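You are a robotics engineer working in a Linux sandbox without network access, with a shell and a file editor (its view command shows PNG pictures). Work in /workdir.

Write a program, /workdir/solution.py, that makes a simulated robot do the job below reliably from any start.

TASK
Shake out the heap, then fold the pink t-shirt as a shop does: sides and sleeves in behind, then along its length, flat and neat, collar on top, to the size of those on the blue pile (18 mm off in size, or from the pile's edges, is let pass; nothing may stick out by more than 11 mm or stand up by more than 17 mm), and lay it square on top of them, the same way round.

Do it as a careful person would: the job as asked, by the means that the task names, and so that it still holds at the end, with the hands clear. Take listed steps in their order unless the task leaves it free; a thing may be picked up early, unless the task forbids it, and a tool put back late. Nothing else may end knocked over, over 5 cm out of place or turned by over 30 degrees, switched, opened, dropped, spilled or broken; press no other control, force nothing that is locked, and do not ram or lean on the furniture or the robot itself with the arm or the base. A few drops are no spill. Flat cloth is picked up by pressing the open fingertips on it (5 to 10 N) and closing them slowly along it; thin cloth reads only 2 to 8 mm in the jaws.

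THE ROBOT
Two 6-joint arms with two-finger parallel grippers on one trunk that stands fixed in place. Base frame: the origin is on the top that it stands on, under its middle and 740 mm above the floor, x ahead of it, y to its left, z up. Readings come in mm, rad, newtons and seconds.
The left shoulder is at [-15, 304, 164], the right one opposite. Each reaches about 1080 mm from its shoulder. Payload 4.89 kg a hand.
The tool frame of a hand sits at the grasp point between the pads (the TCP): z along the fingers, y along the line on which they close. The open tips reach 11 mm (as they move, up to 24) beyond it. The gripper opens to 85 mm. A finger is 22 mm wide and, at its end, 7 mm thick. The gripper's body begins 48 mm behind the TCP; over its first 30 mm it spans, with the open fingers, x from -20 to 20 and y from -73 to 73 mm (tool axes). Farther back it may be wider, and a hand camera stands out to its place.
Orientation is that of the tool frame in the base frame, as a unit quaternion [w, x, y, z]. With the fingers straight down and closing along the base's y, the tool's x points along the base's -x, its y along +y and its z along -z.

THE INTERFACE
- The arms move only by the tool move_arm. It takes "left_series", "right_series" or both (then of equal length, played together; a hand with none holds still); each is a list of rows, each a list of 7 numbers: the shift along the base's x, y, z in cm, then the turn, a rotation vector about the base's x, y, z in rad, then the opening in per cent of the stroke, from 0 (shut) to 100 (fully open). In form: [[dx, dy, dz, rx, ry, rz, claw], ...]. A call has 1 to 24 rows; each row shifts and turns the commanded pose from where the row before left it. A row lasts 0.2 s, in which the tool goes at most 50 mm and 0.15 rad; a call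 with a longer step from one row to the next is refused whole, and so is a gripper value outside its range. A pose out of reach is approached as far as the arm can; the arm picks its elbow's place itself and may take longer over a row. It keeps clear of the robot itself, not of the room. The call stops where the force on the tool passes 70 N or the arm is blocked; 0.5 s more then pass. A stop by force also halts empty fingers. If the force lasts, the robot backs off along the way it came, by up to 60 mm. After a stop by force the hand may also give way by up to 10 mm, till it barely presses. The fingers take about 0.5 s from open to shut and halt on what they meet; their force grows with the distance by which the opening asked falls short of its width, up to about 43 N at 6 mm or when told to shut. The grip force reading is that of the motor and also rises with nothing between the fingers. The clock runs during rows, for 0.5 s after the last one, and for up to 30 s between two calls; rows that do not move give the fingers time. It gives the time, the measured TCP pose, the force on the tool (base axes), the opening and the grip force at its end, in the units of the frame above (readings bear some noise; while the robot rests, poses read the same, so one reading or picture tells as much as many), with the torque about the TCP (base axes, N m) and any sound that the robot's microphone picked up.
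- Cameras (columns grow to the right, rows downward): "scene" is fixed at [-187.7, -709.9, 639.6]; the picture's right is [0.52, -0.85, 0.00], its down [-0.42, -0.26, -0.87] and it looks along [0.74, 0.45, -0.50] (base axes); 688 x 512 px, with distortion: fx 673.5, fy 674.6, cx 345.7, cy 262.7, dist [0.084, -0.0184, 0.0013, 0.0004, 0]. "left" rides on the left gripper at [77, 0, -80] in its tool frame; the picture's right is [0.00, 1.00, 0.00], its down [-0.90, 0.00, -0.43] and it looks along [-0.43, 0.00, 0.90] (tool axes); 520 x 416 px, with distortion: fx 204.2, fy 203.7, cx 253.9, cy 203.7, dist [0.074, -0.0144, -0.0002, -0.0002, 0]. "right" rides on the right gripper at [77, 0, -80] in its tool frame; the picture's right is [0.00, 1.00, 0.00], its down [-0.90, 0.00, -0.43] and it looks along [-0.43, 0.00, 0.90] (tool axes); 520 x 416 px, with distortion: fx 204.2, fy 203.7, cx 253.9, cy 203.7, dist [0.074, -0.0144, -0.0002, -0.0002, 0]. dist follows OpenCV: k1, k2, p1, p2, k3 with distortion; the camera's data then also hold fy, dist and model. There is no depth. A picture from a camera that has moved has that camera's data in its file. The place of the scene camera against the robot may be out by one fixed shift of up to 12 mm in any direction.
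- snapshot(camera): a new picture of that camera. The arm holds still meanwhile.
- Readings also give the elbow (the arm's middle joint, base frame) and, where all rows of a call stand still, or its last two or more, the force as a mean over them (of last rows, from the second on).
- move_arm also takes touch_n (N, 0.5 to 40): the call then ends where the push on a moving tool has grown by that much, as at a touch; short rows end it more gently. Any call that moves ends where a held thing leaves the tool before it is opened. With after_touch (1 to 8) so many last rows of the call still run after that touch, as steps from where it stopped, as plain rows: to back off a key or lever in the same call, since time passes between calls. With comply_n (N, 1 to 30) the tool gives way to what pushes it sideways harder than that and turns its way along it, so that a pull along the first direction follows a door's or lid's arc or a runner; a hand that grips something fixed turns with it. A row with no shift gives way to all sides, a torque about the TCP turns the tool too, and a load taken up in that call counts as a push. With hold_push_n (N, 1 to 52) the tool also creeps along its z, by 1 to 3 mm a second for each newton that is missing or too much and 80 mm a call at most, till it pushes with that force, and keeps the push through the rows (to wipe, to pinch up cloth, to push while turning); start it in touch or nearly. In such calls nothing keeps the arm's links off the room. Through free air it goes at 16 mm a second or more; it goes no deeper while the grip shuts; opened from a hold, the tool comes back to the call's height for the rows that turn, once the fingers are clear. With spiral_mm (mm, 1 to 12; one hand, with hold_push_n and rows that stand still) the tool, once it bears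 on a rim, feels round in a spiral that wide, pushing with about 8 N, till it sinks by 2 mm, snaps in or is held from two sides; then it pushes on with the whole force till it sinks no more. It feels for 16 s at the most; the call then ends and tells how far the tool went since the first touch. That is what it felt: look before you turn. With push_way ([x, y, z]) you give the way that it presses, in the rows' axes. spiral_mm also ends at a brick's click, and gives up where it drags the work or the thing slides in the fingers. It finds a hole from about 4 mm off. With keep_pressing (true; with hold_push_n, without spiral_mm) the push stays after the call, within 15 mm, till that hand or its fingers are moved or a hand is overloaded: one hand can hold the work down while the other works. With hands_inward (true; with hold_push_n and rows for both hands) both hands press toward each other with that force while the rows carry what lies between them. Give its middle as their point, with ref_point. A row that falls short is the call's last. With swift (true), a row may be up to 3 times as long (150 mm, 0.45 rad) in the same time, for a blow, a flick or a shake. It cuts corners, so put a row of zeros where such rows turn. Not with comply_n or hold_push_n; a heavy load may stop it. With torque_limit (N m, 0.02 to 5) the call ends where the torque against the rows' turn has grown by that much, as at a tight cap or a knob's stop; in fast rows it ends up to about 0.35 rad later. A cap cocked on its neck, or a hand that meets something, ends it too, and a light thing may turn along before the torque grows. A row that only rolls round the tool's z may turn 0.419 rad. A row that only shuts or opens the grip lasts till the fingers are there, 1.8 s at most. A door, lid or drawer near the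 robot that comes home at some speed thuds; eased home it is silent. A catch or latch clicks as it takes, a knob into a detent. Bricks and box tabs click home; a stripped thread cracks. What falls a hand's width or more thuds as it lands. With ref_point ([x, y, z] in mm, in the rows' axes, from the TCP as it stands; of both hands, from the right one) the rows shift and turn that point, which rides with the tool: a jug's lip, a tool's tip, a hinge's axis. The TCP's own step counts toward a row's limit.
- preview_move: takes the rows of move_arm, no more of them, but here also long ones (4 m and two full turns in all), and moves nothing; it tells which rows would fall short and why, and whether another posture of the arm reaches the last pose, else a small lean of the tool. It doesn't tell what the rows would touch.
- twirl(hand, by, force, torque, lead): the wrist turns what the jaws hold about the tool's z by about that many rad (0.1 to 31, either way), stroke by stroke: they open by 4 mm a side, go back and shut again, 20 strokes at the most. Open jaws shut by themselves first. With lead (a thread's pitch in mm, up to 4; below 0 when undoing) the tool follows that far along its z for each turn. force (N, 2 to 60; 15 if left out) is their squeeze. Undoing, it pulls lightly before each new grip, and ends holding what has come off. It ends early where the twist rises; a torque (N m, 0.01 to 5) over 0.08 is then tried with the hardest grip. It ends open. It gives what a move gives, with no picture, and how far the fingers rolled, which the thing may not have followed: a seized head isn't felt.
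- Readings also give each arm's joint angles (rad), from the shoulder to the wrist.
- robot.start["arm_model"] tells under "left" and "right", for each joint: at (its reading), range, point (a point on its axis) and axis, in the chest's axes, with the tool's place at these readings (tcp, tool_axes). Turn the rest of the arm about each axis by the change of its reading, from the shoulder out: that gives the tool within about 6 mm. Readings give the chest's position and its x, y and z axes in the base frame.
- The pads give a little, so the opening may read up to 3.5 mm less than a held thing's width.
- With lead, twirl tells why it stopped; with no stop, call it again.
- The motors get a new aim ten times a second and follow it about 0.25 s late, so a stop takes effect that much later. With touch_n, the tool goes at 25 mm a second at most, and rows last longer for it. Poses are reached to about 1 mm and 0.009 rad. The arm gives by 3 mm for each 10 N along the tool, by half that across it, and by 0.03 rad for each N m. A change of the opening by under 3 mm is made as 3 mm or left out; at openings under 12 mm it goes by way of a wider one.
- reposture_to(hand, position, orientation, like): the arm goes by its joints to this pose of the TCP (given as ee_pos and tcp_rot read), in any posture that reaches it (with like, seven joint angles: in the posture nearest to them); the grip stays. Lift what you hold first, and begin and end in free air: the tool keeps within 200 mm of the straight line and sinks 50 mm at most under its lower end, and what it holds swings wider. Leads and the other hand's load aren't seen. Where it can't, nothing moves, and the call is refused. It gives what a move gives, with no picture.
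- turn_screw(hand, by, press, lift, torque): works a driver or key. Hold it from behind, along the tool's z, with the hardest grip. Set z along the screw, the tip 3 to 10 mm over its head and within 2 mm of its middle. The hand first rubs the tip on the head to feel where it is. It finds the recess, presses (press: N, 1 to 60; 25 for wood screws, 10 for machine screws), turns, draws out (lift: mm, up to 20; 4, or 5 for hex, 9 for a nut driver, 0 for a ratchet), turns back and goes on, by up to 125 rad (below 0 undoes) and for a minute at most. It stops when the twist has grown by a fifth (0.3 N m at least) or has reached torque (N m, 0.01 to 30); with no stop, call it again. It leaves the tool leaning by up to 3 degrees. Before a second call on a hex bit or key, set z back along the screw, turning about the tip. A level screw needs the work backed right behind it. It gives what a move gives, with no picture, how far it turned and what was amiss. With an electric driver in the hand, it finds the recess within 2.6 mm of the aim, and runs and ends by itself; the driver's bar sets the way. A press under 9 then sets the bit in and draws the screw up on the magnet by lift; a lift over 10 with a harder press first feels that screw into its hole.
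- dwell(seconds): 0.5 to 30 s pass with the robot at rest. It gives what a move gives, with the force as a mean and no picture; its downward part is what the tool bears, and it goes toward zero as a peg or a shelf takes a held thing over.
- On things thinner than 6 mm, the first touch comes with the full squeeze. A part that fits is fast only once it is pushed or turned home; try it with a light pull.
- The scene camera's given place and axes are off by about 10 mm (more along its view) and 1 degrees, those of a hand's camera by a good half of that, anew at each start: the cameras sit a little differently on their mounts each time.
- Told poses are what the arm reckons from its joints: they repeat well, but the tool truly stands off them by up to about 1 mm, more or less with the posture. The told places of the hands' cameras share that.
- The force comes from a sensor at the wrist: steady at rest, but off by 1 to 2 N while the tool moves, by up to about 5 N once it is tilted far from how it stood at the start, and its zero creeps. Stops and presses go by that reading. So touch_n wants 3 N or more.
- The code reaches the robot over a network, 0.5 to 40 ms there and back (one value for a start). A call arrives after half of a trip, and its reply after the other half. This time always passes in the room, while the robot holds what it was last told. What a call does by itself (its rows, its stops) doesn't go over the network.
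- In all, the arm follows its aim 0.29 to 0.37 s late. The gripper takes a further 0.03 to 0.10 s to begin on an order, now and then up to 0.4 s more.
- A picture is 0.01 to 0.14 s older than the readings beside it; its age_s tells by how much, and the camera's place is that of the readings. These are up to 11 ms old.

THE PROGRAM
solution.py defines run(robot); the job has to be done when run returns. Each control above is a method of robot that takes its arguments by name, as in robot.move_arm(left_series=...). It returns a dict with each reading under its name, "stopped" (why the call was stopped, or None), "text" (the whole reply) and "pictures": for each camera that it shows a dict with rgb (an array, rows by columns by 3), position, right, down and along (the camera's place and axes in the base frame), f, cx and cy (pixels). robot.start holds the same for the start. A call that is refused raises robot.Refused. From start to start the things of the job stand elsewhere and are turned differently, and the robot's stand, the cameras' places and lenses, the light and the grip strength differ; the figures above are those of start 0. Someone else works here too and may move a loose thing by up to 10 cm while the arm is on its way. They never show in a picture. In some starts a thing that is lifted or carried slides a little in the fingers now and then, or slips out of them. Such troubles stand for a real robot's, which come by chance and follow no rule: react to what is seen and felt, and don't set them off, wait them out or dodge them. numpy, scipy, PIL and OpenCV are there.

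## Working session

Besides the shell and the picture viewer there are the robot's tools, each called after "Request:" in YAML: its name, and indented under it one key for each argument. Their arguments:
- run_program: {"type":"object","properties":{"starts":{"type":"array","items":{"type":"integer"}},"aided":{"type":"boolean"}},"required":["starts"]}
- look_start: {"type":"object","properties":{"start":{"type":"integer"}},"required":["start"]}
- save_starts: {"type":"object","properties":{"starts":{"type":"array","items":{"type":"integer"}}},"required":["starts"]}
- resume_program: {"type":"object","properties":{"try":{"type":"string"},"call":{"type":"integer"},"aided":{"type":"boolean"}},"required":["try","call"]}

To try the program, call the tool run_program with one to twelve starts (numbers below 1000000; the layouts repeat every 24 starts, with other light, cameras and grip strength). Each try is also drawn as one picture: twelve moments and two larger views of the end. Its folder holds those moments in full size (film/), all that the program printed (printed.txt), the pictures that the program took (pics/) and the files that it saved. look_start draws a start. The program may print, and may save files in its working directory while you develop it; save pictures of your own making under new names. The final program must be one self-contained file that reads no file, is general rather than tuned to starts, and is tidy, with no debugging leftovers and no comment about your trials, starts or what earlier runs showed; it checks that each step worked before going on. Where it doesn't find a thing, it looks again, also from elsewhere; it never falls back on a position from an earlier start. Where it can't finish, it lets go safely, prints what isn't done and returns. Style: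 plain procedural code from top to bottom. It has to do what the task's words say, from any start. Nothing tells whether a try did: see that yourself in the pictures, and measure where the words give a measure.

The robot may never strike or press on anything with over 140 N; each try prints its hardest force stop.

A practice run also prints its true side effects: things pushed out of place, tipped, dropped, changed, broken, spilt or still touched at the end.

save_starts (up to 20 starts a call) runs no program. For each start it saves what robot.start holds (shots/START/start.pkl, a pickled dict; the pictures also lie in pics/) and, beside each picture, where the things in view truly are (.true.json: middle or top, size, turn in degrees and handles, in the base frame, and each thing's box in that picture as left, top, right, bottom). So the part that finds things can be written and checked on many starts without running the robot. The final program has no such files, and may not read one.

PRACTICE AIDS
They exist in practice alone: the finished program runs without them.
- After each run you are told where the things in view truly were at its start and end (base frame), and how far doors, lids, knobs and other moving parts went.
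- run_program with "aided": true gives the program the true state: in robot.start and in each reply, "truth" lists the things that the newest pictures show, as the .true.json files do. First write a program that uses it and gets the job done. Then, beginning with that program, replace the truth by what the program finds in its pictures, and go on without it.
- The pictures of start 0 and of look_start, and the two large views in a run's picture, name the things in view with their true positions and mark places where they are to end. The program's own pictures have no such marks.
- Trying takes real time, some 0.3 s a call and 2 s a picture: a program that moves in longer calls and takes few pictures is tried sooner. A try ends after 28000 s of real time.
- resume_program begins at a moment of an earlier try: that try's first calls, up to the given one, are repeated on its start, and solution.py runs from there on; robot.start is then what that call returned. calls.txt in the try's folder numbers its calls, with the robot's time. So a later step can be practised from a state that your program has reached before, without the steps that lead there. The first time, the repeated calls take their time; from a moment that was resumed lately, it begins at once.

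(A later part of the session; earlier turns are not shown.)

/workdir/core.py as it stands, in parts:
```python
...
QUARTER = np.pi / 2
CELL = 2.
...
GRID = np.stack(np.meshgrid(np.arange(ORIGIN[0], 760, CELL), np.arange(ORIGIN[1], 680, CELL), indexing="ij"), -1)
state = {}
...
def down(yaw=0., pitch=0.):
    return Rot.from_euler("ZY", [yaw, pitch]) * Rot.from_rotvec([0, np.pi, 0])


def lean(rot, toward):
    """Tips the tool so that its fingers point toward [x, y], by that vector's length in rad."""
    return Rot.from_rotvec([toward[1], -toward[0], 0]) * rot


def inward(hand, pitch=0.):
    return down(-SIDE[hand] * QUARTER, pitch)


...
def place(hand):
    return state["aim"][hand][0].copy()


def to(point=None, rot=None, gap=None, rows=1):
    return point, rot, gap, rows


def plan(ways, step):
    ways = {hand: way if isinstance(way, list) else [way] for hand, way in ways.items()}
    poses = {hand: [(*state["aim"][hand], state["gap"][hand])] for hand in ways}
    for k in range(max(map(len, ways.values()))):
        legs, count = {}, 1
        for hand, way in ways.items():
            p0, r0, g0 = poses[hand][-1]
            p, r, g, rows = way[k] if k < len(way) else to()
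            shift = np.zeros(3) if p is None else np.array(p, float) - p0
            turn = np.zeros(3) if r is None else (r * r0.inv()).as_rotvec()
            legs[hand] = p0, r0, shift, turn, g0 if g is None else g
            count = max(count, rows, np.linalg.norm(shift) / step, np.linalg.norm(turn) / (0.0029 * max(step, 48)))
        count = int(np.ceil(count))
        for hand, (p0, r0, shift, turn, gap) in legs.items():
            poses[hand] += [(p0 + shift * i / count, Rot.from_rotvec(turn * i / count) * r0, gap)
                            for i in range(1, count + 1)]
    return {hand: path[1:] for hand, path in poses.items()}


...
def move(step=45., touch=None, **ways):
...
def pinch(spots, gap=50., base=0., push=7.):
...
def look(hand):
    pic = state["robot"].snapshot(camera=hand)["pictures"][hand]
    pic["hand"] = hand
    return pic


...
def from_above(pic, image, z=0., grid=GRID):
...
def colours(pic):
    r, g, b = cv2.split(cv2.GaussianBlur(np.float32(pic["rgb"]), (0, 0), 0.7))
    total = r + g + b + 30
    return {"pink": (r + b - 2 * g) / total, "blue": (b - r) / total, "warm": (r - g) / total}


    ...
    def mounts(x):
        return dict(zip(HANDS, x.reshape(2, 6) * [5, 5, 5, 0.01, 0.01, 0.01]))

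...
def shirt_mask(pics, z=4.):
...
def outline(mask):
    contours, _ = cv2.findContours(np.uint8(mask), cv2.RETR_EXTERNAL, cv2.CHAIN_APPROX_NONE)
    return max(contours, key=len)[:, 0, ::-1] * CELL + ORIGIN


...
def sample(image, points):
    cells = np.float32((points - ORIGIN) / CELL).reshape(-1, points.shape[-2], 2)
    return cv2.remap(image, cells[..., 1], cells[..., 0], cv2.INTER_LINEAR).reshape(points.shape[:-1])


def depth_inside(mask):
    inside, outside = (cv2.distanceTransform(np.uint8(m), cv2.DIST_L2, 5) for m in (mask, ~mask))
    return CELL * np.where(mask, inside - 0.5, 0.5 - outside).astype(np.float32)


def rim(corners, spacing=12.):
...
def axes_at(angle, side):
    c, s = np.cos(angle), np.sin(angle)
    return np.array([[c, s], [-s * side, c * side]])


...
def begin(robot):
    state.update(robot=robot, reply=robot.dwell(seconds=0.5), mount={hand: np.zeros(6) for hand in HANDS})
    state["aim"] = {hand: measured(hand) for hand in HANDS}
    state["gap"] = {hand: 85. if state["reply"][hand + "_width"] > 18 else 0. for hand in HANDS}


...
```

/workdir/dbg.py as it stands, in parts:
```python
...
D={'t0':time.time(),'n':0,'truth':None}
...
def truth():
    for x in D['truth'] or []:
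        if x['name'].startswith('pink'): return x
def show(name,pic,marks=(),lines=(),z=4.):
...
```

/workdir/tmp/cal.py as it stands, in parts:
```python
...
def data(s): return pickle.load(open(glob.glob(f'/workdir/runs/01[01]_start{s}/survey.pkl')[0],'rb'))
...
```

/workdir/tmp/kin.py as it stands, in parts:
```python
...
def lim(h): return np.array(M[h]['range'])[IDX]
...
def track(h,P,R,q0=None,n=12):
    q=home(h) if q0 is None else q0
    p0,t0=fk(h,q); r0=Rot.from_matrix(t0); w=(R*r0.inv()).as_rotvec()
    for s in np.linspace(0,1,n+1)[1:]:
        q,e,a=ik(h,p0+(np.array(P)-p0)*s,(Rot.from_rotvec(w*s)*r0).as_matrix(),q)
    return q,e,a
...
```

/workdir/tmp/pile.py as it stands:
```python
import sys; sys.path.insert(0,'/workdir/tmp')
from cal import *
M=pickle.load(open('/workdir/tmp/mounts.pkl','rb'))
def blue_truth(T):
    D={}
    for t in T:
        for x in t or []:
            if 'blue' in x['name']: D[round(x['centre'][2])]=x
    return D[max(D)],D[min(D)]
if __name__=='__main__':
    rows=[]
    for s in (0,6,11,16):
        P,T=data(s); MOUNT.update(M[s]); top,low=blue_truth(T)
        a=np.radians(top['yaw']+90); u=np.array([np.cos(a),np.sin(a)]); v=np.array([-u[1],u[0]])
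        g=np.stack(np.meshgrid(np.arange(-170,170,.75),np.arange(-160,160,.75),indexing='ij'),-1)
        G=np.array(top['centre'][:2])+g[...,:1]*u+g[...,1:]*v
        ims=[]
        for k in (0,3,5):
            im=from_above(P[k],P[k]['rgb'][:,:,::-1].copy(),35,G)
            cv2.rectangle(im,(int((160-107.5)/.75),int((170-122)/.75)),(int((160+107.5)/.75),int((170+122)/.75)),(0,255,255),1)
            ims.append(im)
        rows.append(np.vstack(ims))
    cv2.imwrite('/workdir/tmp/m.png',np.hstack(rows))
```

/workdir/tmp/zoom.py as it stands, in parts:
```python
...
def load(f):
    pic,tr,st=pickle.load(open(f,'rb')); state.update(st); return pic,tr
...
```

View /workdir/tmp/m.png

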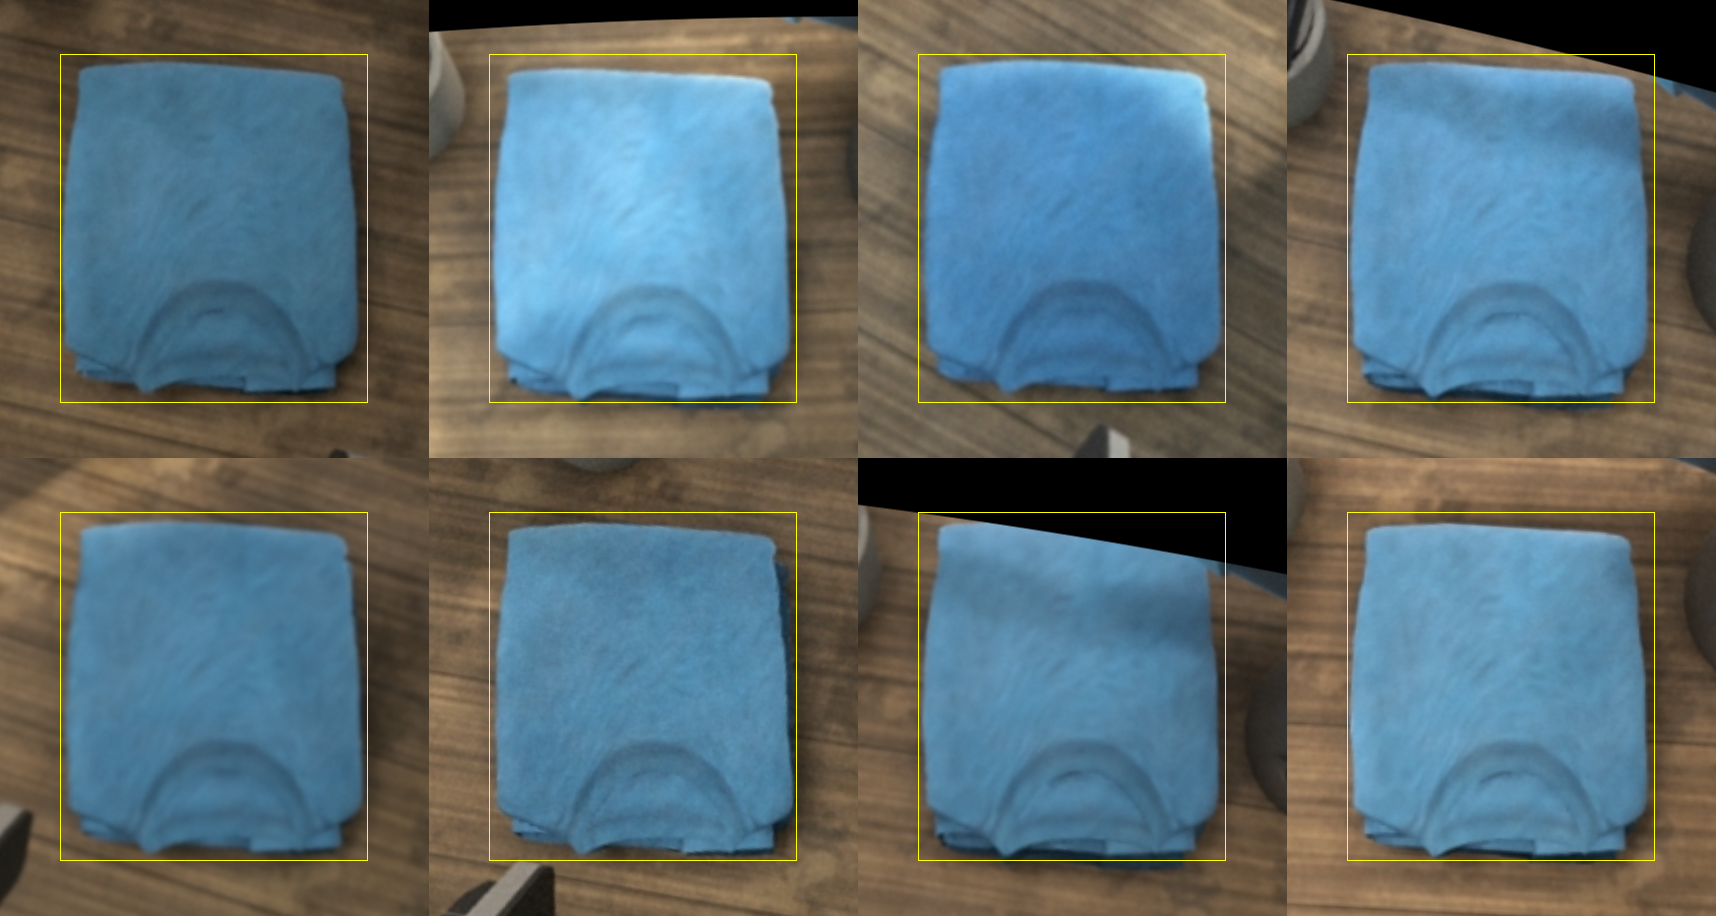

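```bash
cd /workdir; cat >> core.py <<'EOF'


def largest(mask):
    mask = cv2.morphologyEx(np.uint8(mask), cv2.MORPH_OPEN, np.ones((3, 3), np.uint8))
    count, labels, stats, _ = cv2.connectedComponentsWithStats(mask)
    return labels == 1 + np.argmax(stats[1:, cv2.CC_STAT_AREA]) if count > 1 else mask > 0


def match(mask, corners, middle, frames, reach=(120, 80)):
    """Fits a part of an outline to the mask; gives its origin, its axes and the share of it that fits."""
    depth = depth_inside(mask)
    soft = np.clip(depth / 10, -1, 1)
    points, normals = rim(np.asarray(corners, float))
    shifts = np.stack(np.meshgrid(*(np.arange(-r, r + 1, 8.) for r in reach)), -1).reshape(-1, 1, 2)
    centre, best = GRID[mask].mean(0), (-np.inf,)
    for angle, side in frames:
        axes = axes_at(angle, side)
        origins = centre - middle @ axes + shifts
        score = (sample(soft, origins + (points - 8 * normals) @ axes)
                 - sample(soft, origins + (points + 8 * normals) @ axes)).mean(1)
        if score.max() > best[0]:
            best = score.max(), side, np.array([*origins[score.argmax(), 0], angle * 300])

    def misses(x):
        return sample(depth, x[:2] + points @ axes_at(x[2] / 300, best[1])).astype(float)

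    fit = least_squares(misses, best[2], lambda x: np.transpose([(misses(x + d) - misses(x - d)) / 2 for d in np.eye(3)]),
                        loss="cauchy", f_scale=4)
    return fit.x[:2], axes_at(fit.x[2] / 300, best[1]), np.mean(np.abs(fit.fun) < 8)


def ring_darkness(pic, centre, axes, z, arc=(-1.2, 1.2)):
    """How much darker than the cloth round it the front neckband is, looked for near this centre."""
    grey = np.log(np.float32(pic["rgb"]).sum(2) + 10)
    turns = np.linspace(*arc, 25)
    ways = np.column_stack([-np.cos(turns), np.sin(turns)])
    best = -1.
    for s in range(-12, 13, 3):
        for t in range(-12, 13, 3):
            rings = centre + ([s, t] + np.array([44., 56, 58, 60, 71])[:, None, None] * ways) @ axes
            shade = from_above(pic, grey, z, rings)
            best = max(best, np.median(np.minimum(shade[0], shade[4]) - shade[1:4].mean(0)))
    return best


PILE_HALF = np.array([[-117, 0], [-113, 94], [-40, 104], [77, 106], [92, 100], [115, 92], [117, 0]], float)


def find_pile(pic):
    mask = largest(from_above(pic, colours(pic)["blue"], 28.) > 0.08)
    if mask.sum() * CELL ** 2 < 25000:
        return None
    shape = np.vstack([PILE_HALF, PILE_HALF[-2::-1] * [1, -1]])
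    fits = [match(mask, shape, np.zeros(2), [(quarter * QUARTER + a, 1) for a in np.arange(-0.8, 0.81, 0.08)], (32, 32))
            for quarter in range(4)]
    rings = [ring_darkness(pic, centre + 100 * axes[0], axes, 38.) for centre, axes, share in fits]
    return (*fits[np.argmax(rings)], rings)
EOF
cat > tmp/pile3.py <<'EOF'
import sys; sys.path.insert(0,'/workdir/tmp'); sys.path.insert(0,'/workdir')
import cal,pickle,cv2,numpy as np,time
from pile import blue_truth
import core
from core import *
np.set_printoptions(precision=2,suppress=True)
M=pickle.load(open('/workdir/tmp/mounts.pkl','rb'))
for s in range(24):
    P,T=cal.data(s); top,low=blue_truth(T); state['mount']=M[s]
    a=np.radians(top['yaw']+90); u=np.array([np.cos(a),np.sin(a)]); v=np.array([-u[1],u[0]])
    out=''
    for k in (5,1):
        t=time.time(); r=find_pile(P[k])
        if r is None: out+=' none'; continue
        c,ax,q,rings=r; d=c-top['centre'][:2]
        out+=f"  ds{d@u:6.1f} dt{d@v:6.1f} da{np.degrees(np.arctan2(ax[0]@v,ax[0]@u)):6.1f} q{q:.2f} {np.array(rings)*100} |"
    print(s,out,round(time.time()-t,2))
EOF
python tmp/pile3.py
```

```text
0   ds  -2.3 dt  -2.7 da  -1.4 q1.00 [11.33  1.8  -0.28 -0.68] |  ds   2.0 dt  -0.3 da  -2.1 q0.84 [ 9.17  0.22 -0.27  4.14] | 0.14
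1   ds  -0.8 dt   0.4 da  -1.7 q1.00 [ 9.85  0.51 -0.35 -0.71] |  ds   0.4 dt   3.3 da  -2.6 q0.87 [ 9.75  1.05  0.03 -0.36] | 0.13
2   ds  -1.0 dt  -2.2 da  -0.9 q1.00 [11.75  0.2   0.09 -0.94] |  ds   0.3 dt   1.4 da  -2.2 q0.77 [ 9.95  0.27  0.07 -0.04] | 0.13
3   ds   1.9 dt  -0.4 da  -0.3 q1.00 [ 5.63  0.25 -0.84 -1.33] |  ds   0.8 dt   0.8 da   4.2 q0.66 [ 3.17 -0.4  -0.81  0.01] | 0.13
4   ds   0.1 dt   0.0 da  -1.4 q1.00 [13.07  1.3  -0.14 -0.89] |  ds   2.6 dt   0.8 da  -1.4 q0.87 [10.63  0.69 -0.74 -3.64] | 0.13
5   ds  -1.1 dt  -1.3 da  -0.8 q1.00 [ 9.72  0.65 -0.6  -0.55] |  ds   0.1 dt   0.3 da   1.6 q0.74 [ 6.7   0.69 -1.69 -1.43] | 0.12
6   ds  -2.7 dt   0.3 da  -0.8 q1.00 [11.34  0.35 -0.75  0.14] |  ds   1.8 dt   0.8 da   1.4 q0.81 [ 8.71  9.23 -1.52 -1.47] | 0.11
7   ds  -1.3 dt  -0.3 da  -1.7 q1.00 [10.91 -0.33 -0.06 -0.45] |  ds   0.8 dt   3.1 da  -3.0 q0.89 [ 8.96  0.16 -0.66 -0.32] | 0.1
8   ds  -1.8 dt   0.9 da  -1.4 q1.00 [10.45 -1.47 -0.32  0.31] |  ds   0.1 dt   4.6 da   1.0 q0.70 [ 7.95  0.17 -2.2  -1.53] | 0.1
9   ds  -1.6 dt  -0.5 da  -0.8 q0.94 [ 8.74 -1.56 -2.83 -0.95] |  ds   9.4 dt  -0.2 da  -3.3 q0.50 [ 7.14  0.3  -0.2  -0.74] | 0.12
10   ds  -1.8 dt  -1.4 da  -1.2 q1.00 [10.41  0.18 -0.92  0.6 ] |  ds -14.4 dt -11.0 da -88.9 q0.49 [ 7.71  0.62 -0.94 28.24] | 0.12
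11   ds  -0.6 dt  -0.6 da  -1.2 q1.00 [10.55 -0.03 -0.02 -0.69] |  ds   0.8 dt   2.5 da  -3.1 q0.81 [ 7.57  1.   -0.2   0.14] | 0.11
12   ds  -1.4 dt   0.1 da  -1.8 q1.00 [10.54  1.31 -0.01 -0.36] |  ds   1.8 dt   1.2 da  -1.4 q0.80 [ 9.97  0.14  0.44 -0.09] | 0.12
13   ds   0.3 dt   0.2 da  -1.7 q1.00 [11.24 -0.68 -1.3  -0.3 ] |  ds   3.0 dt   2.8 da  -1.7 q0.80 [ 9.16 -1.73 -1.67  2.45] | 0.12
14   ds  -0.5 dt  -0.7 da  -1.3 q1.00 [13.21  1.4   0.14 -0.46] |  ds   4.2 dt   3.2 da  -0.9 q0.81 [11.08  0.86  0.44 -0.64] | 0.12
15   ds  -0.4 dt   0.7 da  -0.9 q1.00 [10.61  0.41 -0.95 -0.27] |  ds   3.2 dt   1.7 da  -1.4 q0.87 [10.07 -0.68 -1.96  3.72] | 0.12
16   ds   3.4 dt   0.3 da  -2.0 q1.00 [ 9.3   0.14  2.23 -0.47] |  ds  11.5 dt  -0.3 da  -1.1 q0.61 [ 6.36 -0.86 -3.64 -1.14] | 0.12
17   ds  -1.5 dt  -0.7 da  -2.2 q1.00 [ 8.99  1.24 -0.32 -0.72] |  ds   0.5 dt  -0.1 da  -0.3 q0.76 [ 9.13  0.28 -1.47  0.62] | 0.12
18   ds  -1.2 dt  -0.4 da  -0.9 q1.00 [11.71  0.49 -0.17 -0.18] |  ds -12.0 dt -10.4 da -87.7 q0.49 [ 9.46 -0.94  0.46 25.23] | 0.11
19   ds  -0.5 dt   0.4 da  -0.8 q1.00 [ 9.53 -0.81 -1.39  0.05] |  ds   2.1 dt   5.5 da  -1.8 q0.83 [10.42 -0.8  -1.53 -0.99] | 0.11
20   ds  -0.5 dt  -0.9 da  -1.7 q1.00 [11.87  0.69 -1.05  0.02] |  ds   1.4 dt   0.6 da   0.2 q0.81 [ 8.93  0.88 -1.1  -0.86] | 0.1
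21   ds   1.5 dt   0.1 da  -1.4 q1.00 [ 8.67 -0.5  -0.85 -0.61] |  ds   3.6 dt   3.1 da   2.0 q0.74 [ 5.62  2.41 -1.04 -1.56] | 0.1
22   ds   0.8 dt  -1.7 da  -1.5 q1.00 [10.25 -0.99 -4.21 -0.36] |  ds   9.6 dt  -1.3 da  -2.5 q0.66 [ 6.97  1.04 -1.77 -0.9 ] | 0.11
23   ds  -0.7 dt  -0.3 da  -0.7 q0.99 [10.12 -0.34 -2.91 -0.28] |  ds   3.5 dt   1.8 da   2.9 q0.67 [ 8.7  -0.65 -0.9  -1.78] | 0.1
```

```bash
cd /workdir; cat > solution.py <<'EOF'
import sys
sys.path.insert(0,'/workdir')
from steps import *
def run(robot):
    begin(robot)
    for p,r in (([400,520,450],down(QUARTER,-0.3)),([330,620,480],down(QUARTER+0.6,-0.5))):
        move(110,left=[to(p,r),to()],right=[to([420,-400,330],inward('right')),to()])
        look('left')
EOF
```

```text
(no output)
```

Request:
run_program:
  starts: [0,3,6,9,14,16,21,22,1,5,17,23]

```text
start 0: the program ran to its end; ended at 5 s after 5 calls; force stops 0; side effects: none; picture: runs/014_start0/film.png
truly, at the start (base frame, mm): pink t-shirt middle [429.0, -371.0, 35.0], its own corners (two of the hem, then the upper outer ends) [[349.0, -359.0, 2.0], [426.0, -348.0, 1.0], [435.0, -471.0, 1.0], [376.0, -292.0, 3.0]], the middle of its top edge [516.0, -432.0, 2.0], 17% lying open
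truly, at the end (base frame, mm): pink t-shirt middle [429.0, -371.0, 35.0], its own corners (two of the hem, then the upper outer ends) [[349.0, -359.0, 2.0], [426.0, -348.0, 1.0], [435.0, -471.0, 1.0], [376.0, -292.0, 3.0]], the middle of its top edge [516.0, -432.0, 2.0], 17% lying open

start 3: the program ran to its end; ended at 4 s after 5 calls; force stops 0; side effects: none; picture: runs/014_start3/film.png
truly, at the start (base frame, mm): pink t-shirt middle [364.0, -376.0, 35.0], its own corners (two of the hem, then the upper outer ends) [[287.0, -352.0, 2.0], [365.0, -353.0, 1.0], [355.0, -476.0, 1.0], [324.0, -290.0, 3.0]], the middle of its top edge [441.0, -450.0, 2.0], 17% lying open
truly, at the end (base frame, mm): pink t-shirt middle [364.0, -376.0, 35.0], its own corners (two of the hem, then the upper outer ends) [[287.0, -352.0, 2.0], [365.0, -353.0, 1.0], [355.0, -476.0, 1.0], [324.0, -290.0, 3.0]], the middle of its top edge [441.0, -450.0, 2.0], 17% lying open

start 6: the program ran to its end; ended at 5 s after 5 calls; force stops 0; side effects: none; picture: runs/014_start6/film.png
truly, at the start (base frame, mm): pink t-shirt middle [405.0, -296.0, 35.0], its own corners (two of the hem, then the upper outer ends) [[330.0, -324.0, 2.0], [392.0, -277.0, 1.0], [460.0, -380.0, 1.0], [320.0, -254.0, 3.0]], the middle of its top edge [511.0, -307.0, 2.0], 17% lying open
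truly, at the end (base frame, mm): pink t-shirt middle [405.0, -296.0, 35.0], its own corners (two of the hem, then the upper outer ends) [[330.0, -324.0, 2.0], [392.0, -277.0, 1.0], [460.0, -380.0, 1.0], [320.0, -254.0, 3.0]], the middle of its top edge [511.0, -307.0, 2.0], 17% lying open

start 9: the program ran to its end; ended at 4 s after 5 calls; force stops 0; side effects: none; picture: runs/014_start9/film.png
truly, at the start (base frame, mm): pink t-shirt middle [299.0, -353.0, 35.0], its own corners (two of the hem, then the upper outer ends) [[220.0, -335.0, 2.0], [298.0, -330.0, 1.0], [297.0, -453.0, 1.0], [252.0, -271.0, 3.0]], the middle of its top edge [380.0, -421.0, 2.0], 18% lying open
truly, at the end (base frame, mm): pink t-shirt middle [299.0, -353.0, 35.0], its own corners (two of the hem, then the upper outer ends) [[220.0, -335.0, 2.0], [298.0, -330.0, 1.0], [297.0, -453.0, 1.0], [252.0, -271.0, 3.0]], the middle of its top edge [380.0, -421.0, 2.0], 18% lying open

start 14: the program ran to its end; ended at 4 s after 5 calls; force stops 0; side effects: none; picture: runs/014_start14/film.png
truly, at the start (base frame, mm): pink t-shirt middle [416.0, -316.0, 35.0], its own corners (two of the hem, then the upper outer ends) [[335.0, -315.0, 2.0], [410.0, -294.0, 1.0], [436.0, -414.0, 1.0], [352.0, -246.0, 3.0]], the middle of its top edge [510.0, -365.0, 2.0], 17% lying open; folded blue t-shirt middle [212.0, 79.0, 31.0], turned -80.0 degrees; folded blue t-shirt middle [223.0, 92.0, 10.0], turned -82.0 degrees
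truly, at the end (base frame, mm): pink t-shirt middle [416.0, -316.0, 35.0], its own corners (two of the hem, then the upper outer ends) [[335.0, -315.0, 2.0], [410.0, -294.0, 1.0], [436.0, -414.0, 1.0], [352.0, -246.0, 3.0]], the middle of its top edge [510.0, -365.0, 2.0], 17% lying open

start 16: the program ran to its end; ended at 4 s after 5 calls; force stops 0; side effects: none; picture: runs/014_start16/film.png
truly, at the start (base frame, mm): pink t-shirt middle [261.0, -343.0, 35.0], its own corners (two of the hem, then the upper outer ends) [[185.0, -317.0, 2.0], [263.0, -320.0, 1.0], [249.0, -443.0, 1.0], [224.0, -257.0, 3.0]], the middle of its top edge [335.0, -420.0, 2.0], 17% lying open
truly, at the end (base frame, mm): pink t-shirt middle [261.0, -343.0, 35.0], its own corners (two of the hem, then the upper outer ends) [[185.0, -317.0, 2.0], [263.0, -320.0, 1.0], [249.0, -443.0, 1.0], [224.0, -257.0, 3.0]], the middle of its top edge [335.0, -420.0, 2.0], 17% lying open

start 21: the program ran to its end; ended at 4 s after 5 calls; force stops 0; side effects: none; picture: runs/014_start21/film.png
truly, at the start (base frame, mm): pink t-shirt middle [368.0, -331.0, 35.0], its own corners (two of the hem, then the upper outer ends) [[294.0, -299.0, 2.0], [372.0, -308.0, 1.0], [349.0, -430.0, 1.0], [337.0, -242.0, 3.0]], the middle of its top edge [436.0, -413.0, 2.0], 17% lying open; folded blue t-shirt middle [150.0, 191.0, 31.0], turned -96.0 degrees
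truly, at the end (base frame, mm): pink t-shirt middle [368.0, -331.0, 35.0], its own corners (two of the hem, then the upper outer ends) [[294.0, -299.0, 2.0], [372.0, -308.0, 1.0], [349.0, -430.0, 1.0], [337.0, -242.0, 3.0]], the middle of its top edge [436.0, -413.0, 2.0], 17% lying open

start 22: the program ran to its end; ended at 4 s after 5 calls; force stops 0; side effects: none; picture: runs/014_start22/film.png
truly, at the start (base frame, mm): pink t-shirt middle [318.0, -286.0, 35.0], its own corners (two of the hem, then the upper outer ends) [[238.0, -272.0, 2.0], [316.0, -263.0, 1.0], [323.0, -386.0, 1.0], [266.0, -206.0, 3.0]], the middle of its top edge [404.0, -348.0, 2.0], 17% lying open
truly, at the end (base frame, mm): pink t-shirt middle [318.0, -286.0, 35.0], its own corners (two of the hem, then the upper outer ends) [[238.0, -272.0, 2.0], [316.0, -263.0, 1.0], [323.0, -386.0, 1.0], [266.0, -206.0, 3.0]], the middle of its top edge [404.0, -348.0, 2.0], 17% lying open

start 1: the program ran to its end; ended at 4 s after 5 calls; force stops 0; side effects: none; picture: runs/014_start1/film.png
truly, at the start (base frame, mm): pink t-shirt middle [393.0, -245.0, 35.0], its own corners (two of the hem, then the upper outer ends) [[313.0, -244.0, 2.0], [388.0, -223.0, 1.0], [414.0, -343.0, 1.0], [330.0, -175.0, 3.0]], the middle of its top edge [488.0, -294.0, 2.0], 17% lying open
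truly, at the end (base frame, mm): pink t-shirt middle [393.0, -245.0, 35.0], its own corners (two of the hem, then the upper outer ends) [[313.0, -244.0, 2.0], [388.0, -223.0, 1.0], [414.0, -343.0, 1.0], [330.0, -175.0, 3.0]], the middle of its top edge [488.0, -294.0, 2.0], 17% lying open

start 5: the program ran to its end; ended at 5 s after 5 calls; force stops 0; side effects: none; picture: runs/014_start5/film.png
truly, at the start (base frame, mm): pink t-shirt middle [312.0, -327.0, 35.0], its own corners (two of the hem, then the upper outer ends) [[233.0, -312.0, 2.0], [311.0, -304.0, 1.0], [315.0, -427.0, 1.0], [262.0, -246.0, 3.0]], the middle of its top edge [397.0, -391.0, 2.0], 17% lying open
truly, at the end (base frame, mm): pink t-shirt middle [312.0, -327.0, 35.0], its own corners (two of the hem, then the upper outer ends) [[233.0, -312.0, 2.0], [311.0, -304.0, 1.0], [315.0, -427.0, 1.0], [262.0, -246.0, 3.0]], the middle of its top edge [397.0, -391.0, 2.0], 17% lying open

start 17: the program ran to its end; ended at 4 s after 5 calls; force stops 0; side effects: none; picture: runs/014_start17/film.png
truly, at the start (base frame, mm): pink t-shirt middle [336.0, -295.0, 35.0], its own corners (two of the hem, then the upper outer ends) [[256.0, -287.0, 2.0], [333.0, -272.0, 1.0], [349.0, -394.0, 1.0], [279.0, -220.0, 3.0]], the middle of its top edge [427.0, -351.0, 2.0], 17% lying open
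truly, at the end (base frame, mm): pink t-shirt middle [336.0, -295.0, 35.0], its own corners (two of the hem, then the upper outer ends) [[256.0, -287.0, 2.0], [333.0, -272.0, 1.0], [349.0, -394.0, 1.0], [279.0, -220.0, 3.0]], the middle of its top edge [427.0, -351.0, 2.0], 17% lying open

start 23: the program ran to its end; ended at 5 s after 5 calls; force stops 0; side effects: none; picture: runs/014_start23/film.png
truly, at the start (base frame, mm): pink t-shirt middle [326.0, -318.0, 35.0], its own corners (two of the hem, then the upper outer ends) [[247.0, -331.0, 2.0], [317.0, -297.0, 1.0], [364.0, -411.0, 1.0], [251.0, -260.0, 3.0]], the middle of its top edge [428.0, -349.0, 2.0], 17% lying open
truly, at the end (base frame, mm): pink t-shirt middle [326.0, -318.0, 35.0], its own corners (two of the hem, then the upper outer ends) [[247.0, -331.0, 2.0], [317.0, -297.0, 1.0], [364.0, -411.0, 1.0], [251.0, -260.0, 3.0]], the middle of its top edge [428.0, -349.0, 2.0], 17% lying open
```

```bash
cd /workdir; cat > tmp/x.py <<'EOF'
import pickle,cv2,numpy as np
ims=[]
for s in (0,3,6,9,14,16,21,22):
    for k in (1,2):
        pic=pickle.load(open(f'runs/014_start{s}/p0{k}.pkl','rb'))[0]
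        im=cv2.resize(pic['rgb'][:,:,::-1],None,fx=0.9,fy=0.9); cv2.putText(im,f'{s} {k}',(5,20),0,0.7,(0,255,255),2); ims.append(im)
cv2.imwrite('tmp/m.png',np.vstack([np.hstack(ims[i:i+4]) for i in range(0,16,4)]))
EOF
python tmp/x.py
```

```text
(no output)
```

View /workdir/tmp/m.png

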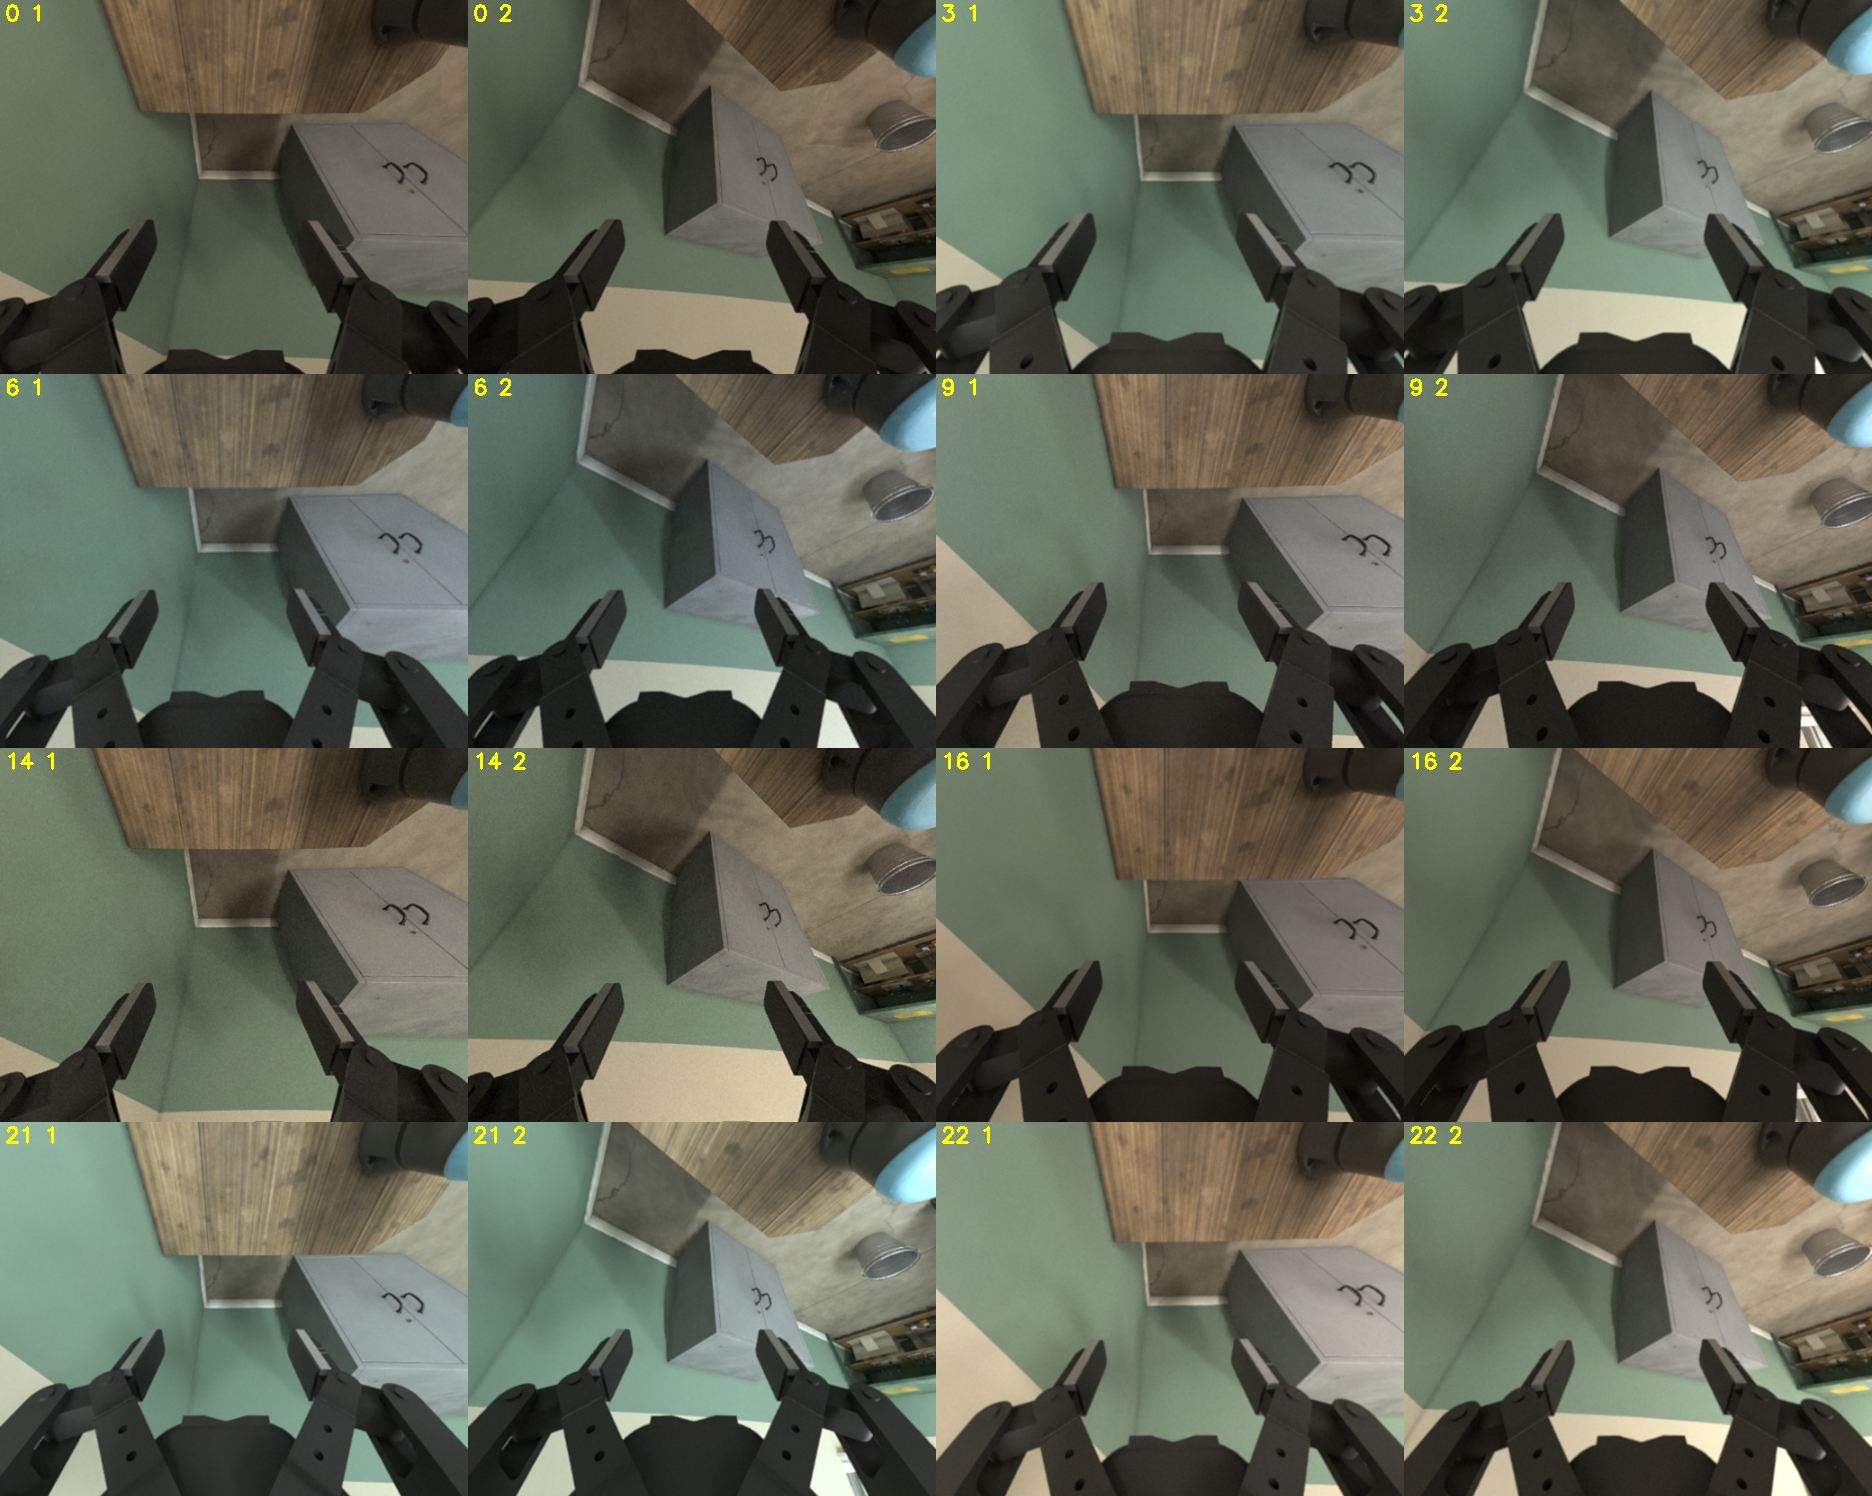

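```bash
cd /workdir; cat > tmp/x.py <<'EOF'
import pickle,cv2,numpy as np
np.set_printoptions(precision=0,suppress=True)
def ray(pic,u,v):
    K=np.array([[pic['f'],0,pic['cx']],[0,pic['fy'],pic['cy']],[0,0,1]])
    x,y=cv2.undistortPoints(np.array([[[u/0.9,v/0.9]]],float),K,np.array(pic['dist'],float))[0,0]
    return np.array(pic['position']),np.array([x,y,1])@np.array([pic['right'],pic['down'],pic['along']])
def hit(pic,u,v,z):
    o,d=ray(pic,u,v); return o+d*(z-o[2])/d[2]
for s,off,P in ((0,(0,0),[(711,86),(719,203),(581,85),(783,90)]),(16,(936,748),[(1654,849),(1668,961),(1533,848),(1722,868)]),(14,(0,748),[(709,832),(724,949),(576,832),(790,827)]),(22,(936,1122),[(1656,1221),(1670,1335),(1533,1222),(1724,1241)])):
    pic=pickle.load(open(f'runs/014_start{s}/p02.pkl','rb'))[0]
    P=np.array(P,float)-off-[468,0]
    foot=hit(pic,*P[0],-740); o,d=ray(pic,*P[1]); top=o+d*np.linalg.norm(foot[:2]-o[:2])/np.linalg.norm(d[:2])
    print(s,'foot',foot,'top',top,'room corner',hit(pic,*P[2],-740),'table corner',hit(pic,*P[3],0))
EOF
python tmp/x.py
```

```text
0 foot [ -38.  993. -740.] top [-33. 997. 153.] room corner [ 658. 1480. -740.] table corner [ 45. 621.   0.]
16 foot [-151. 1051. -740.] top [-152. 1050.  145.] room corner [ 550. 1530. -740.] table corner [-53. 675.   0.]
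14 foot [ -25.  989. -740.] top [-40. 975. 155.] room corner [ 680. 1486. -740.] table corner [ 51. 594.   0.]
22 foot [-156. 1027. -740.] top [-149. 1035.  152.] room corner [ 547. 1523. -740.] table corner [-56. 668.   0.]
```

```bash
cd /workdir; cat >> steps.py <<'EOF'

def restore(robot,f):
    begin(robot); st=pickle.load(open(f,'rb'))[2]; state['mount']=st['mount']; state['wall']=st['wall']; D['n']=20

def box(mask,toward):
    (cx,cy),(a,b),ang=cv2.minAreaRect(np.float32(outline(mask)))
    cand=[axes_at(np.radians(ang)+k*QUARTER,1) for k in range(4)]
    ax=max(cand,key=lambda x:x[0]@toward); P=outline(mask)@ax.T
    return (P.max(0)+P.min(0))/2@ax,ax,P.max(0)-P.min(0)

def park_left():
    return [to([400,560,400],down(),85),to([300,740,400],down(0.6)),to([130,810,400],down(1.2))]

def over(xy,z=330):
    return to([xy[0]+30,xy[1],z],down(0,0.44),85)

def side_view(c,name):
    move(110,right=[to([c[0]+60,c[1]-330,150],lean(inward('right'),[-0.15,0.75])*Rot.from_rotvec([0,0,0]),85),to()])
    pic=look('right'); cv2.imwrite(f"o{D['n']:02d}_{name}.png",pic['rgb'][::-1,::-1,::-1])

def lay_on_pile(pile,tilt,hang=250.):
    c,ax=pile[:2]; u=ax[0]; rot=down(np.arctan2(u[1],u[0])+state['roll'])
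    at=lambda s,z,t=0.,**k: to([*(c+s*u),z],lean(rot,u*t),**k)
    move(70,right=[at(175,hang+75),to(rows=3)])
    move(40,right=[at(150,hang+45),at(30,hang-85,tilt*0.4),at(-75,95,tilt),at(-108,41+26,tilt,rows=3)])
    back=np.array([*(-u*np.sin(tilt)),np.cos(tilt)])
    move(40,right=[to(gap=22,rows=3),to(place('right')+back*45+[0,0,5],rows=3),to(place('right')+back*60+[0,0,80])])
EOF
cat > solution.py <<'EOF'
import sys
sys.path.insert(0,'/workdir')
from steps import *
def run(robot):
    restore(robot,'/workdir/runs/013_start0/p14.pkl'); E=state['wall']
    pic=look('right'); t=truth(); c,ax,size=box(shirt_mask([pic],10.),np.array(t['neck'][:2])-t['centre'][:2]); print(c,ax,size)
    move(110,left=park_left(),right=[to(),to(),over([200,185])])
    pic=look('right'); pile=find_pile(pic); print(pile); show('pile',pic,[pile[0]])
    p=c+ax[0]*(229-size[0]/2); a=np.arctan2(ax[0][1],ax[0][0])
    state['roll']=-np.sign(a)*QUARTER if False else -QUARTER
    state['roll']=QUARTER
    w=pinch({'right':(p,down(a+state['roll']))},40,base=2.)
    move(45,right=w['right']+[to([*p,120]),to([*p,325]),to(rows=2)])
    pickle.dump(robot.snapshot(camera='scene')['pictures']['scene'],open('hang.pkl','wb'))
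    lay_on_pile(pile,0.7)
    move(110,right=[over(pile[0]),to()]); pic=look('right'); show('end',pic,z=55.)
    side_view(pile[0],'side')
EOF
python - <<'EOF'
import sys; sys.path.insert(0,'/workdir/tmp'); sys.path.insert(0,'/workdir')
from kin import *
from core import down,inward
np.set_printoptions(precision=2,suppress=True)
print(lim('right'),lim('left'))
for y in (-1.57,0,1.57,3.1): 
    print(y,track('right',[470,0,300],down(y)),track('left',[470,0,300],down(y)))
EOF
```

```text
[[-2.97  2.97]
 [-1.66  1.95]
 [ 0.03  2.86]
 [-1.15  4.76]
 [-2.97  2.97]
 [-3.05  3.05]] [[-2.97  2.97]
 [-1.66  1.95]
 [ 0.03  2.86]
 [-1.15  4.76]
 [-2.97  2.97]
 [-3.05  3.05]]
-1.57 (array([0.57, 0.19, 1.48, 1.67, 1.57, 2.14]), np.float64(0.018348568438006495), 1.6212037480342967e-05) (array([ 0.57,  0.19,  1.48,  1.67,  1.57, -1.  ]), np.float64(8.783035804070631e-05), 4.373657588775602e-07)
0 (array([0.57, 0.19, 1.48, 1.67, 1.57, 0.57]), np.float64(0.018495867028286362), 1.6570286241845306e-05) (array([0.57, 0.19, 1.48, 1.67, 1.57, 0.57]), np.float64(9.725700536932015e-05), 3.887461540758693e-07)
1.57 (array([ 0.57,  0.19,  1.48,  1.67,  1.57, -1.  ]), np.float64(0.018624451703704824), 1.688331892477925e-05) (array([0.57, 0.19, 1.48, 1.67, 1.57, 2.14]), np.float64(0.0001246194246116714), 5.219549708030011e-07)
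3.1 (array([ 0.57,  0.19,  1.48,  1.67,  1.57, -2.53]), np.float64(0.01874162983126016), 1.715877672088095e-05) (array([0.57, 0.19, 1.48, 1.67, 1.57, 3.05]), np.float64(0.11187510471873711), 0.6124064486643203)
```

```bash
cd /workdir; python - <<'EOF'
s=open('core.py').read()
s=s.replace('''            turn = np.zeros(3) if r is None else (r * r0.inv()).as_rotvec()
            legs[hand] = p0, r0, shift, turn, g0 if g is None else g''','''            twist = (r0 * inward(hand).inv()).as_rotvec()
            turn = np.zeros(3) if r is None else (r * inward(hand).inv()).as_rotvec() - twist
            legs[hand] = p0, twist, shift, turn, g0 if g is None else g''')
s=s.replace('''        for hand, (p0, r0, shift, turn, gap) in legs.items():
            poses[hand] += [(p0 + shift * i / count, Rot.from_rotvec(turn * i / count) * r0, gap)''','''        for hand, (p0, twist, shift, turn, gap) in legs.items():
            poses[hand] += [(p0 + shift * i / count, Rot.from_rotvec(twist + turn * i / count) * inward(hand), gap)''')
open('core.py','w').write(s)
s=open('solution.py').read()
s=s.replace("    state['roll']=-np.sign(a)*QUARTER if False else -QUARTER\n","")
s=s.replace("move(110,left=park_left(),right=[to(),to(),over([200,185])])","move(110,left=park_left(),right=[to(),to(),over([200,185]),to()])")
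open('solution.py','w').write(s)
EOF
```

```text
(no output)
```

Request:
resume_program:
  try: "013_start0"
  call: 48
  aided: true

```text
start 0: the program ran to its end; ended at 138 s after 15 calls; force stops 0; side effects: none; picture: runs/015_start0/film.png
truly, at the start (base frame, mm): pink t-shirt middle [429.0, -371.0, 35.0], its own corners (two of the hem, then the upper outer ends) [[349.0, -359.0, 2.0], [426.0, -348.0, 1.0], [435.0, -471.0, 1.0], [376.0, -292.0, 3.0]], the middle of its top edge [516.0, -432.0, 2.0], 17% lying open
truly, at the end (base frame, mm): pink t-shirt middle [260.0, 209.0, 56.0], its own corners (two of the hem, then the upper outer ends) [[345.0, 121.0, 24.0], [318.0, 211.0, 46.0], [298.0, 180.0, 48.0], [331.0, 227.0, 1.0]], the middle of its top edge [361.0, 276.0, 27.0], 23% lying open; folded blue t-shirt middle [201.0, 184.0, 31.0], turned -77.0 degrees; folded blue t-shirt middle [211.0, 197.0, 10.0], turned -80.0 degrees
[470.5  16. ] [[ 0.  1.]
 [-1.  0.]] [486.3 202.1]
(array([198.9, 182. ]), array([[ 1. ,  0.2],
       [-0.2,  1. ]]), np.float64(1.0), [np.float32(0.13694477), np.float32(0.006866932), np.float32(0.0010437965), np.float32(0.0017547607)])
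132.9 ["right hand out of reach, approached as far as the arm can: row 9 (row 9: the arm would meet the robot's body; short by 9.0 mm and 0.035 rad)"]
134.6 ["right hand out of reach, approached as far as the arm can: row 4 (row 4: the arm would meet the robot's body; short by 11.0 mm and 0.0 rad)"]
136.1 ['right hand out of reach, approached as far as the arm can: row 4 (row 4: the arm would meet the other arm; short by 14.0 mm and 0.122 rad)']
```

```bash
cd /workdir; ls runs/015_start0 runs/015_start0/film; cut -c1-330 runs/015_start0/log.txt
```

```text
runs/015_start0:
calls.txt
film
film.png
hang.pkl
log.txt
o22_pile.png
o23_end.png
o24_side.png
p21.pkl
p22.pkl
p23.pkl
p24.pkl
pics
printed.txt
solution.py

runs/015_start0/film:
00_0s.png
01_12s.png
02_18s.png
03_39s.png
04_45s.png
05_65s.png
06_78s.png
07_91s.png
08_105s.png
09_121s.png
10_128s.png
11_138s.png
TRUTH 21 {'centre': [470.0, 31.0, 8.0], 'top_z': 29.0, 'own_corners': [[523.0, -227.0, 2.0], [453.0, -205.0, 2.0], [557.0, 144.0, 1.0], [435.0, 169.0, 6.0]], 'lies_open': 0.48, 'neck': [462.0, 241.0, 2.0]}
[718s t=117.7] L[129 810 400] F[0.6 0.2 0. ] w85.3 g0.1 R[230 185 330] F[ 0.1 -1.3 -0.7] w85.3 g0.0 
TRUTH 22 {'centre': [470.0, 31.0, 8.0], 'top_z': 29.0, 'own_corners': [[523.0, -227.0, 2.0], [453.0, -205.0, 2.0], [557.0, 144.0, 1.0], [435.0, 169.0, 6.0]], 'lies_open': 0.48, 'neck': [462.0, 241.0, 2.0]}
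[722s t=121.4] L[130 810 400] F[ 0.2 -0.6 -0.1] w85.3 g0.2 R[472   1  48] F[0.  0.1 0.1] w39.7 g0.1 
[727s t=122.5] L[129 810 400] F[ 0.3 -0.1  0.2] w85.3 g0.1 R[471   2  26] F[-0.3  0.3  4.2] w40.0 g0.2 
[762s t=127.8] L[130 810 400] F[ 0.6  0.  -0.3] w85.3 g0.0 R[471   2 325] F[-0.5  0.2 -0.6] w4.1 g30.8 
[784s t=130.5] L[130 810 400] F[ 0.7 -0.2  0.1] w85.3 g0.0 R[371 218 325] F[-0.4 -0.6 -1. ] w4.1 g29.9 
[807s t=132.9] L[129 810 400] F[ 0.3 -0.3 -0.2] w85.3 g0.0 R[160 173 118] F[ 0.2  1.2 -0.7] w4.1 g29.3 ["right hand out of reach, approached as far as the arm can: row 9 (row 9: the arm would meet the robot's body; short by 9.0 mm and 0.035 rad)"]
[818s t=134.6] L[130 810 400] F[ 0.6 -0.3 -0.1] w85.3 g0.1 R[157 173 122] F[-0.4  0.7 -0.1] w22.0 g0.0 ["right hand out of reach, approached as far as the arm can: row 4 (row 4: the arm would meet the robot's body; short by 11.0 mm and 0.0 rad)"]
[821s t=136.1] L[130 810 400] F[ 0.5 -0.2 -0.1] w85.3 g0.0 R[193 178 227] F[-0.1  0.5  0. ] w85.3 g0.0 ['right hand out of reach, approached as far as the arm can: row 4 (row 4: the arm would meet the other arm; short by 14.0 mm and 0.122 rad)']
TRUTH 23 {'centre': [260.0, 209.0, 56.0], 'top_z': 104.0, 'own_corners': [[345.0, 121.0, 24.0], [318.0, 211.0, 46.0], [298.0, 180.0, 48.0], [331.0, 227.0, 1.0]], 'lies_open': 0.23, 'neck': [361.0, 276.0, 27.0]}
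[824s t=138.0] L[129 810 400] F[ 0.3 -0.1  0.3] w85.3 g0.2 R[ 259 -148  150] F[ 0.9 -1.   0. ] w85.3 g0.1 
TRUTH 24 {'centre': [260.0, 209.0, 56.0], 'top_z': 104.0, 'own_corners': [[345.0, 121.0, 24.0], [318.0, 211.0, 46.0], [298.0, 180.0, 48.0], [331.0, 227.0, 1.0]], 'lies_open': 0.23, 'neck': [361.0, 276.0, 27.0]}
```

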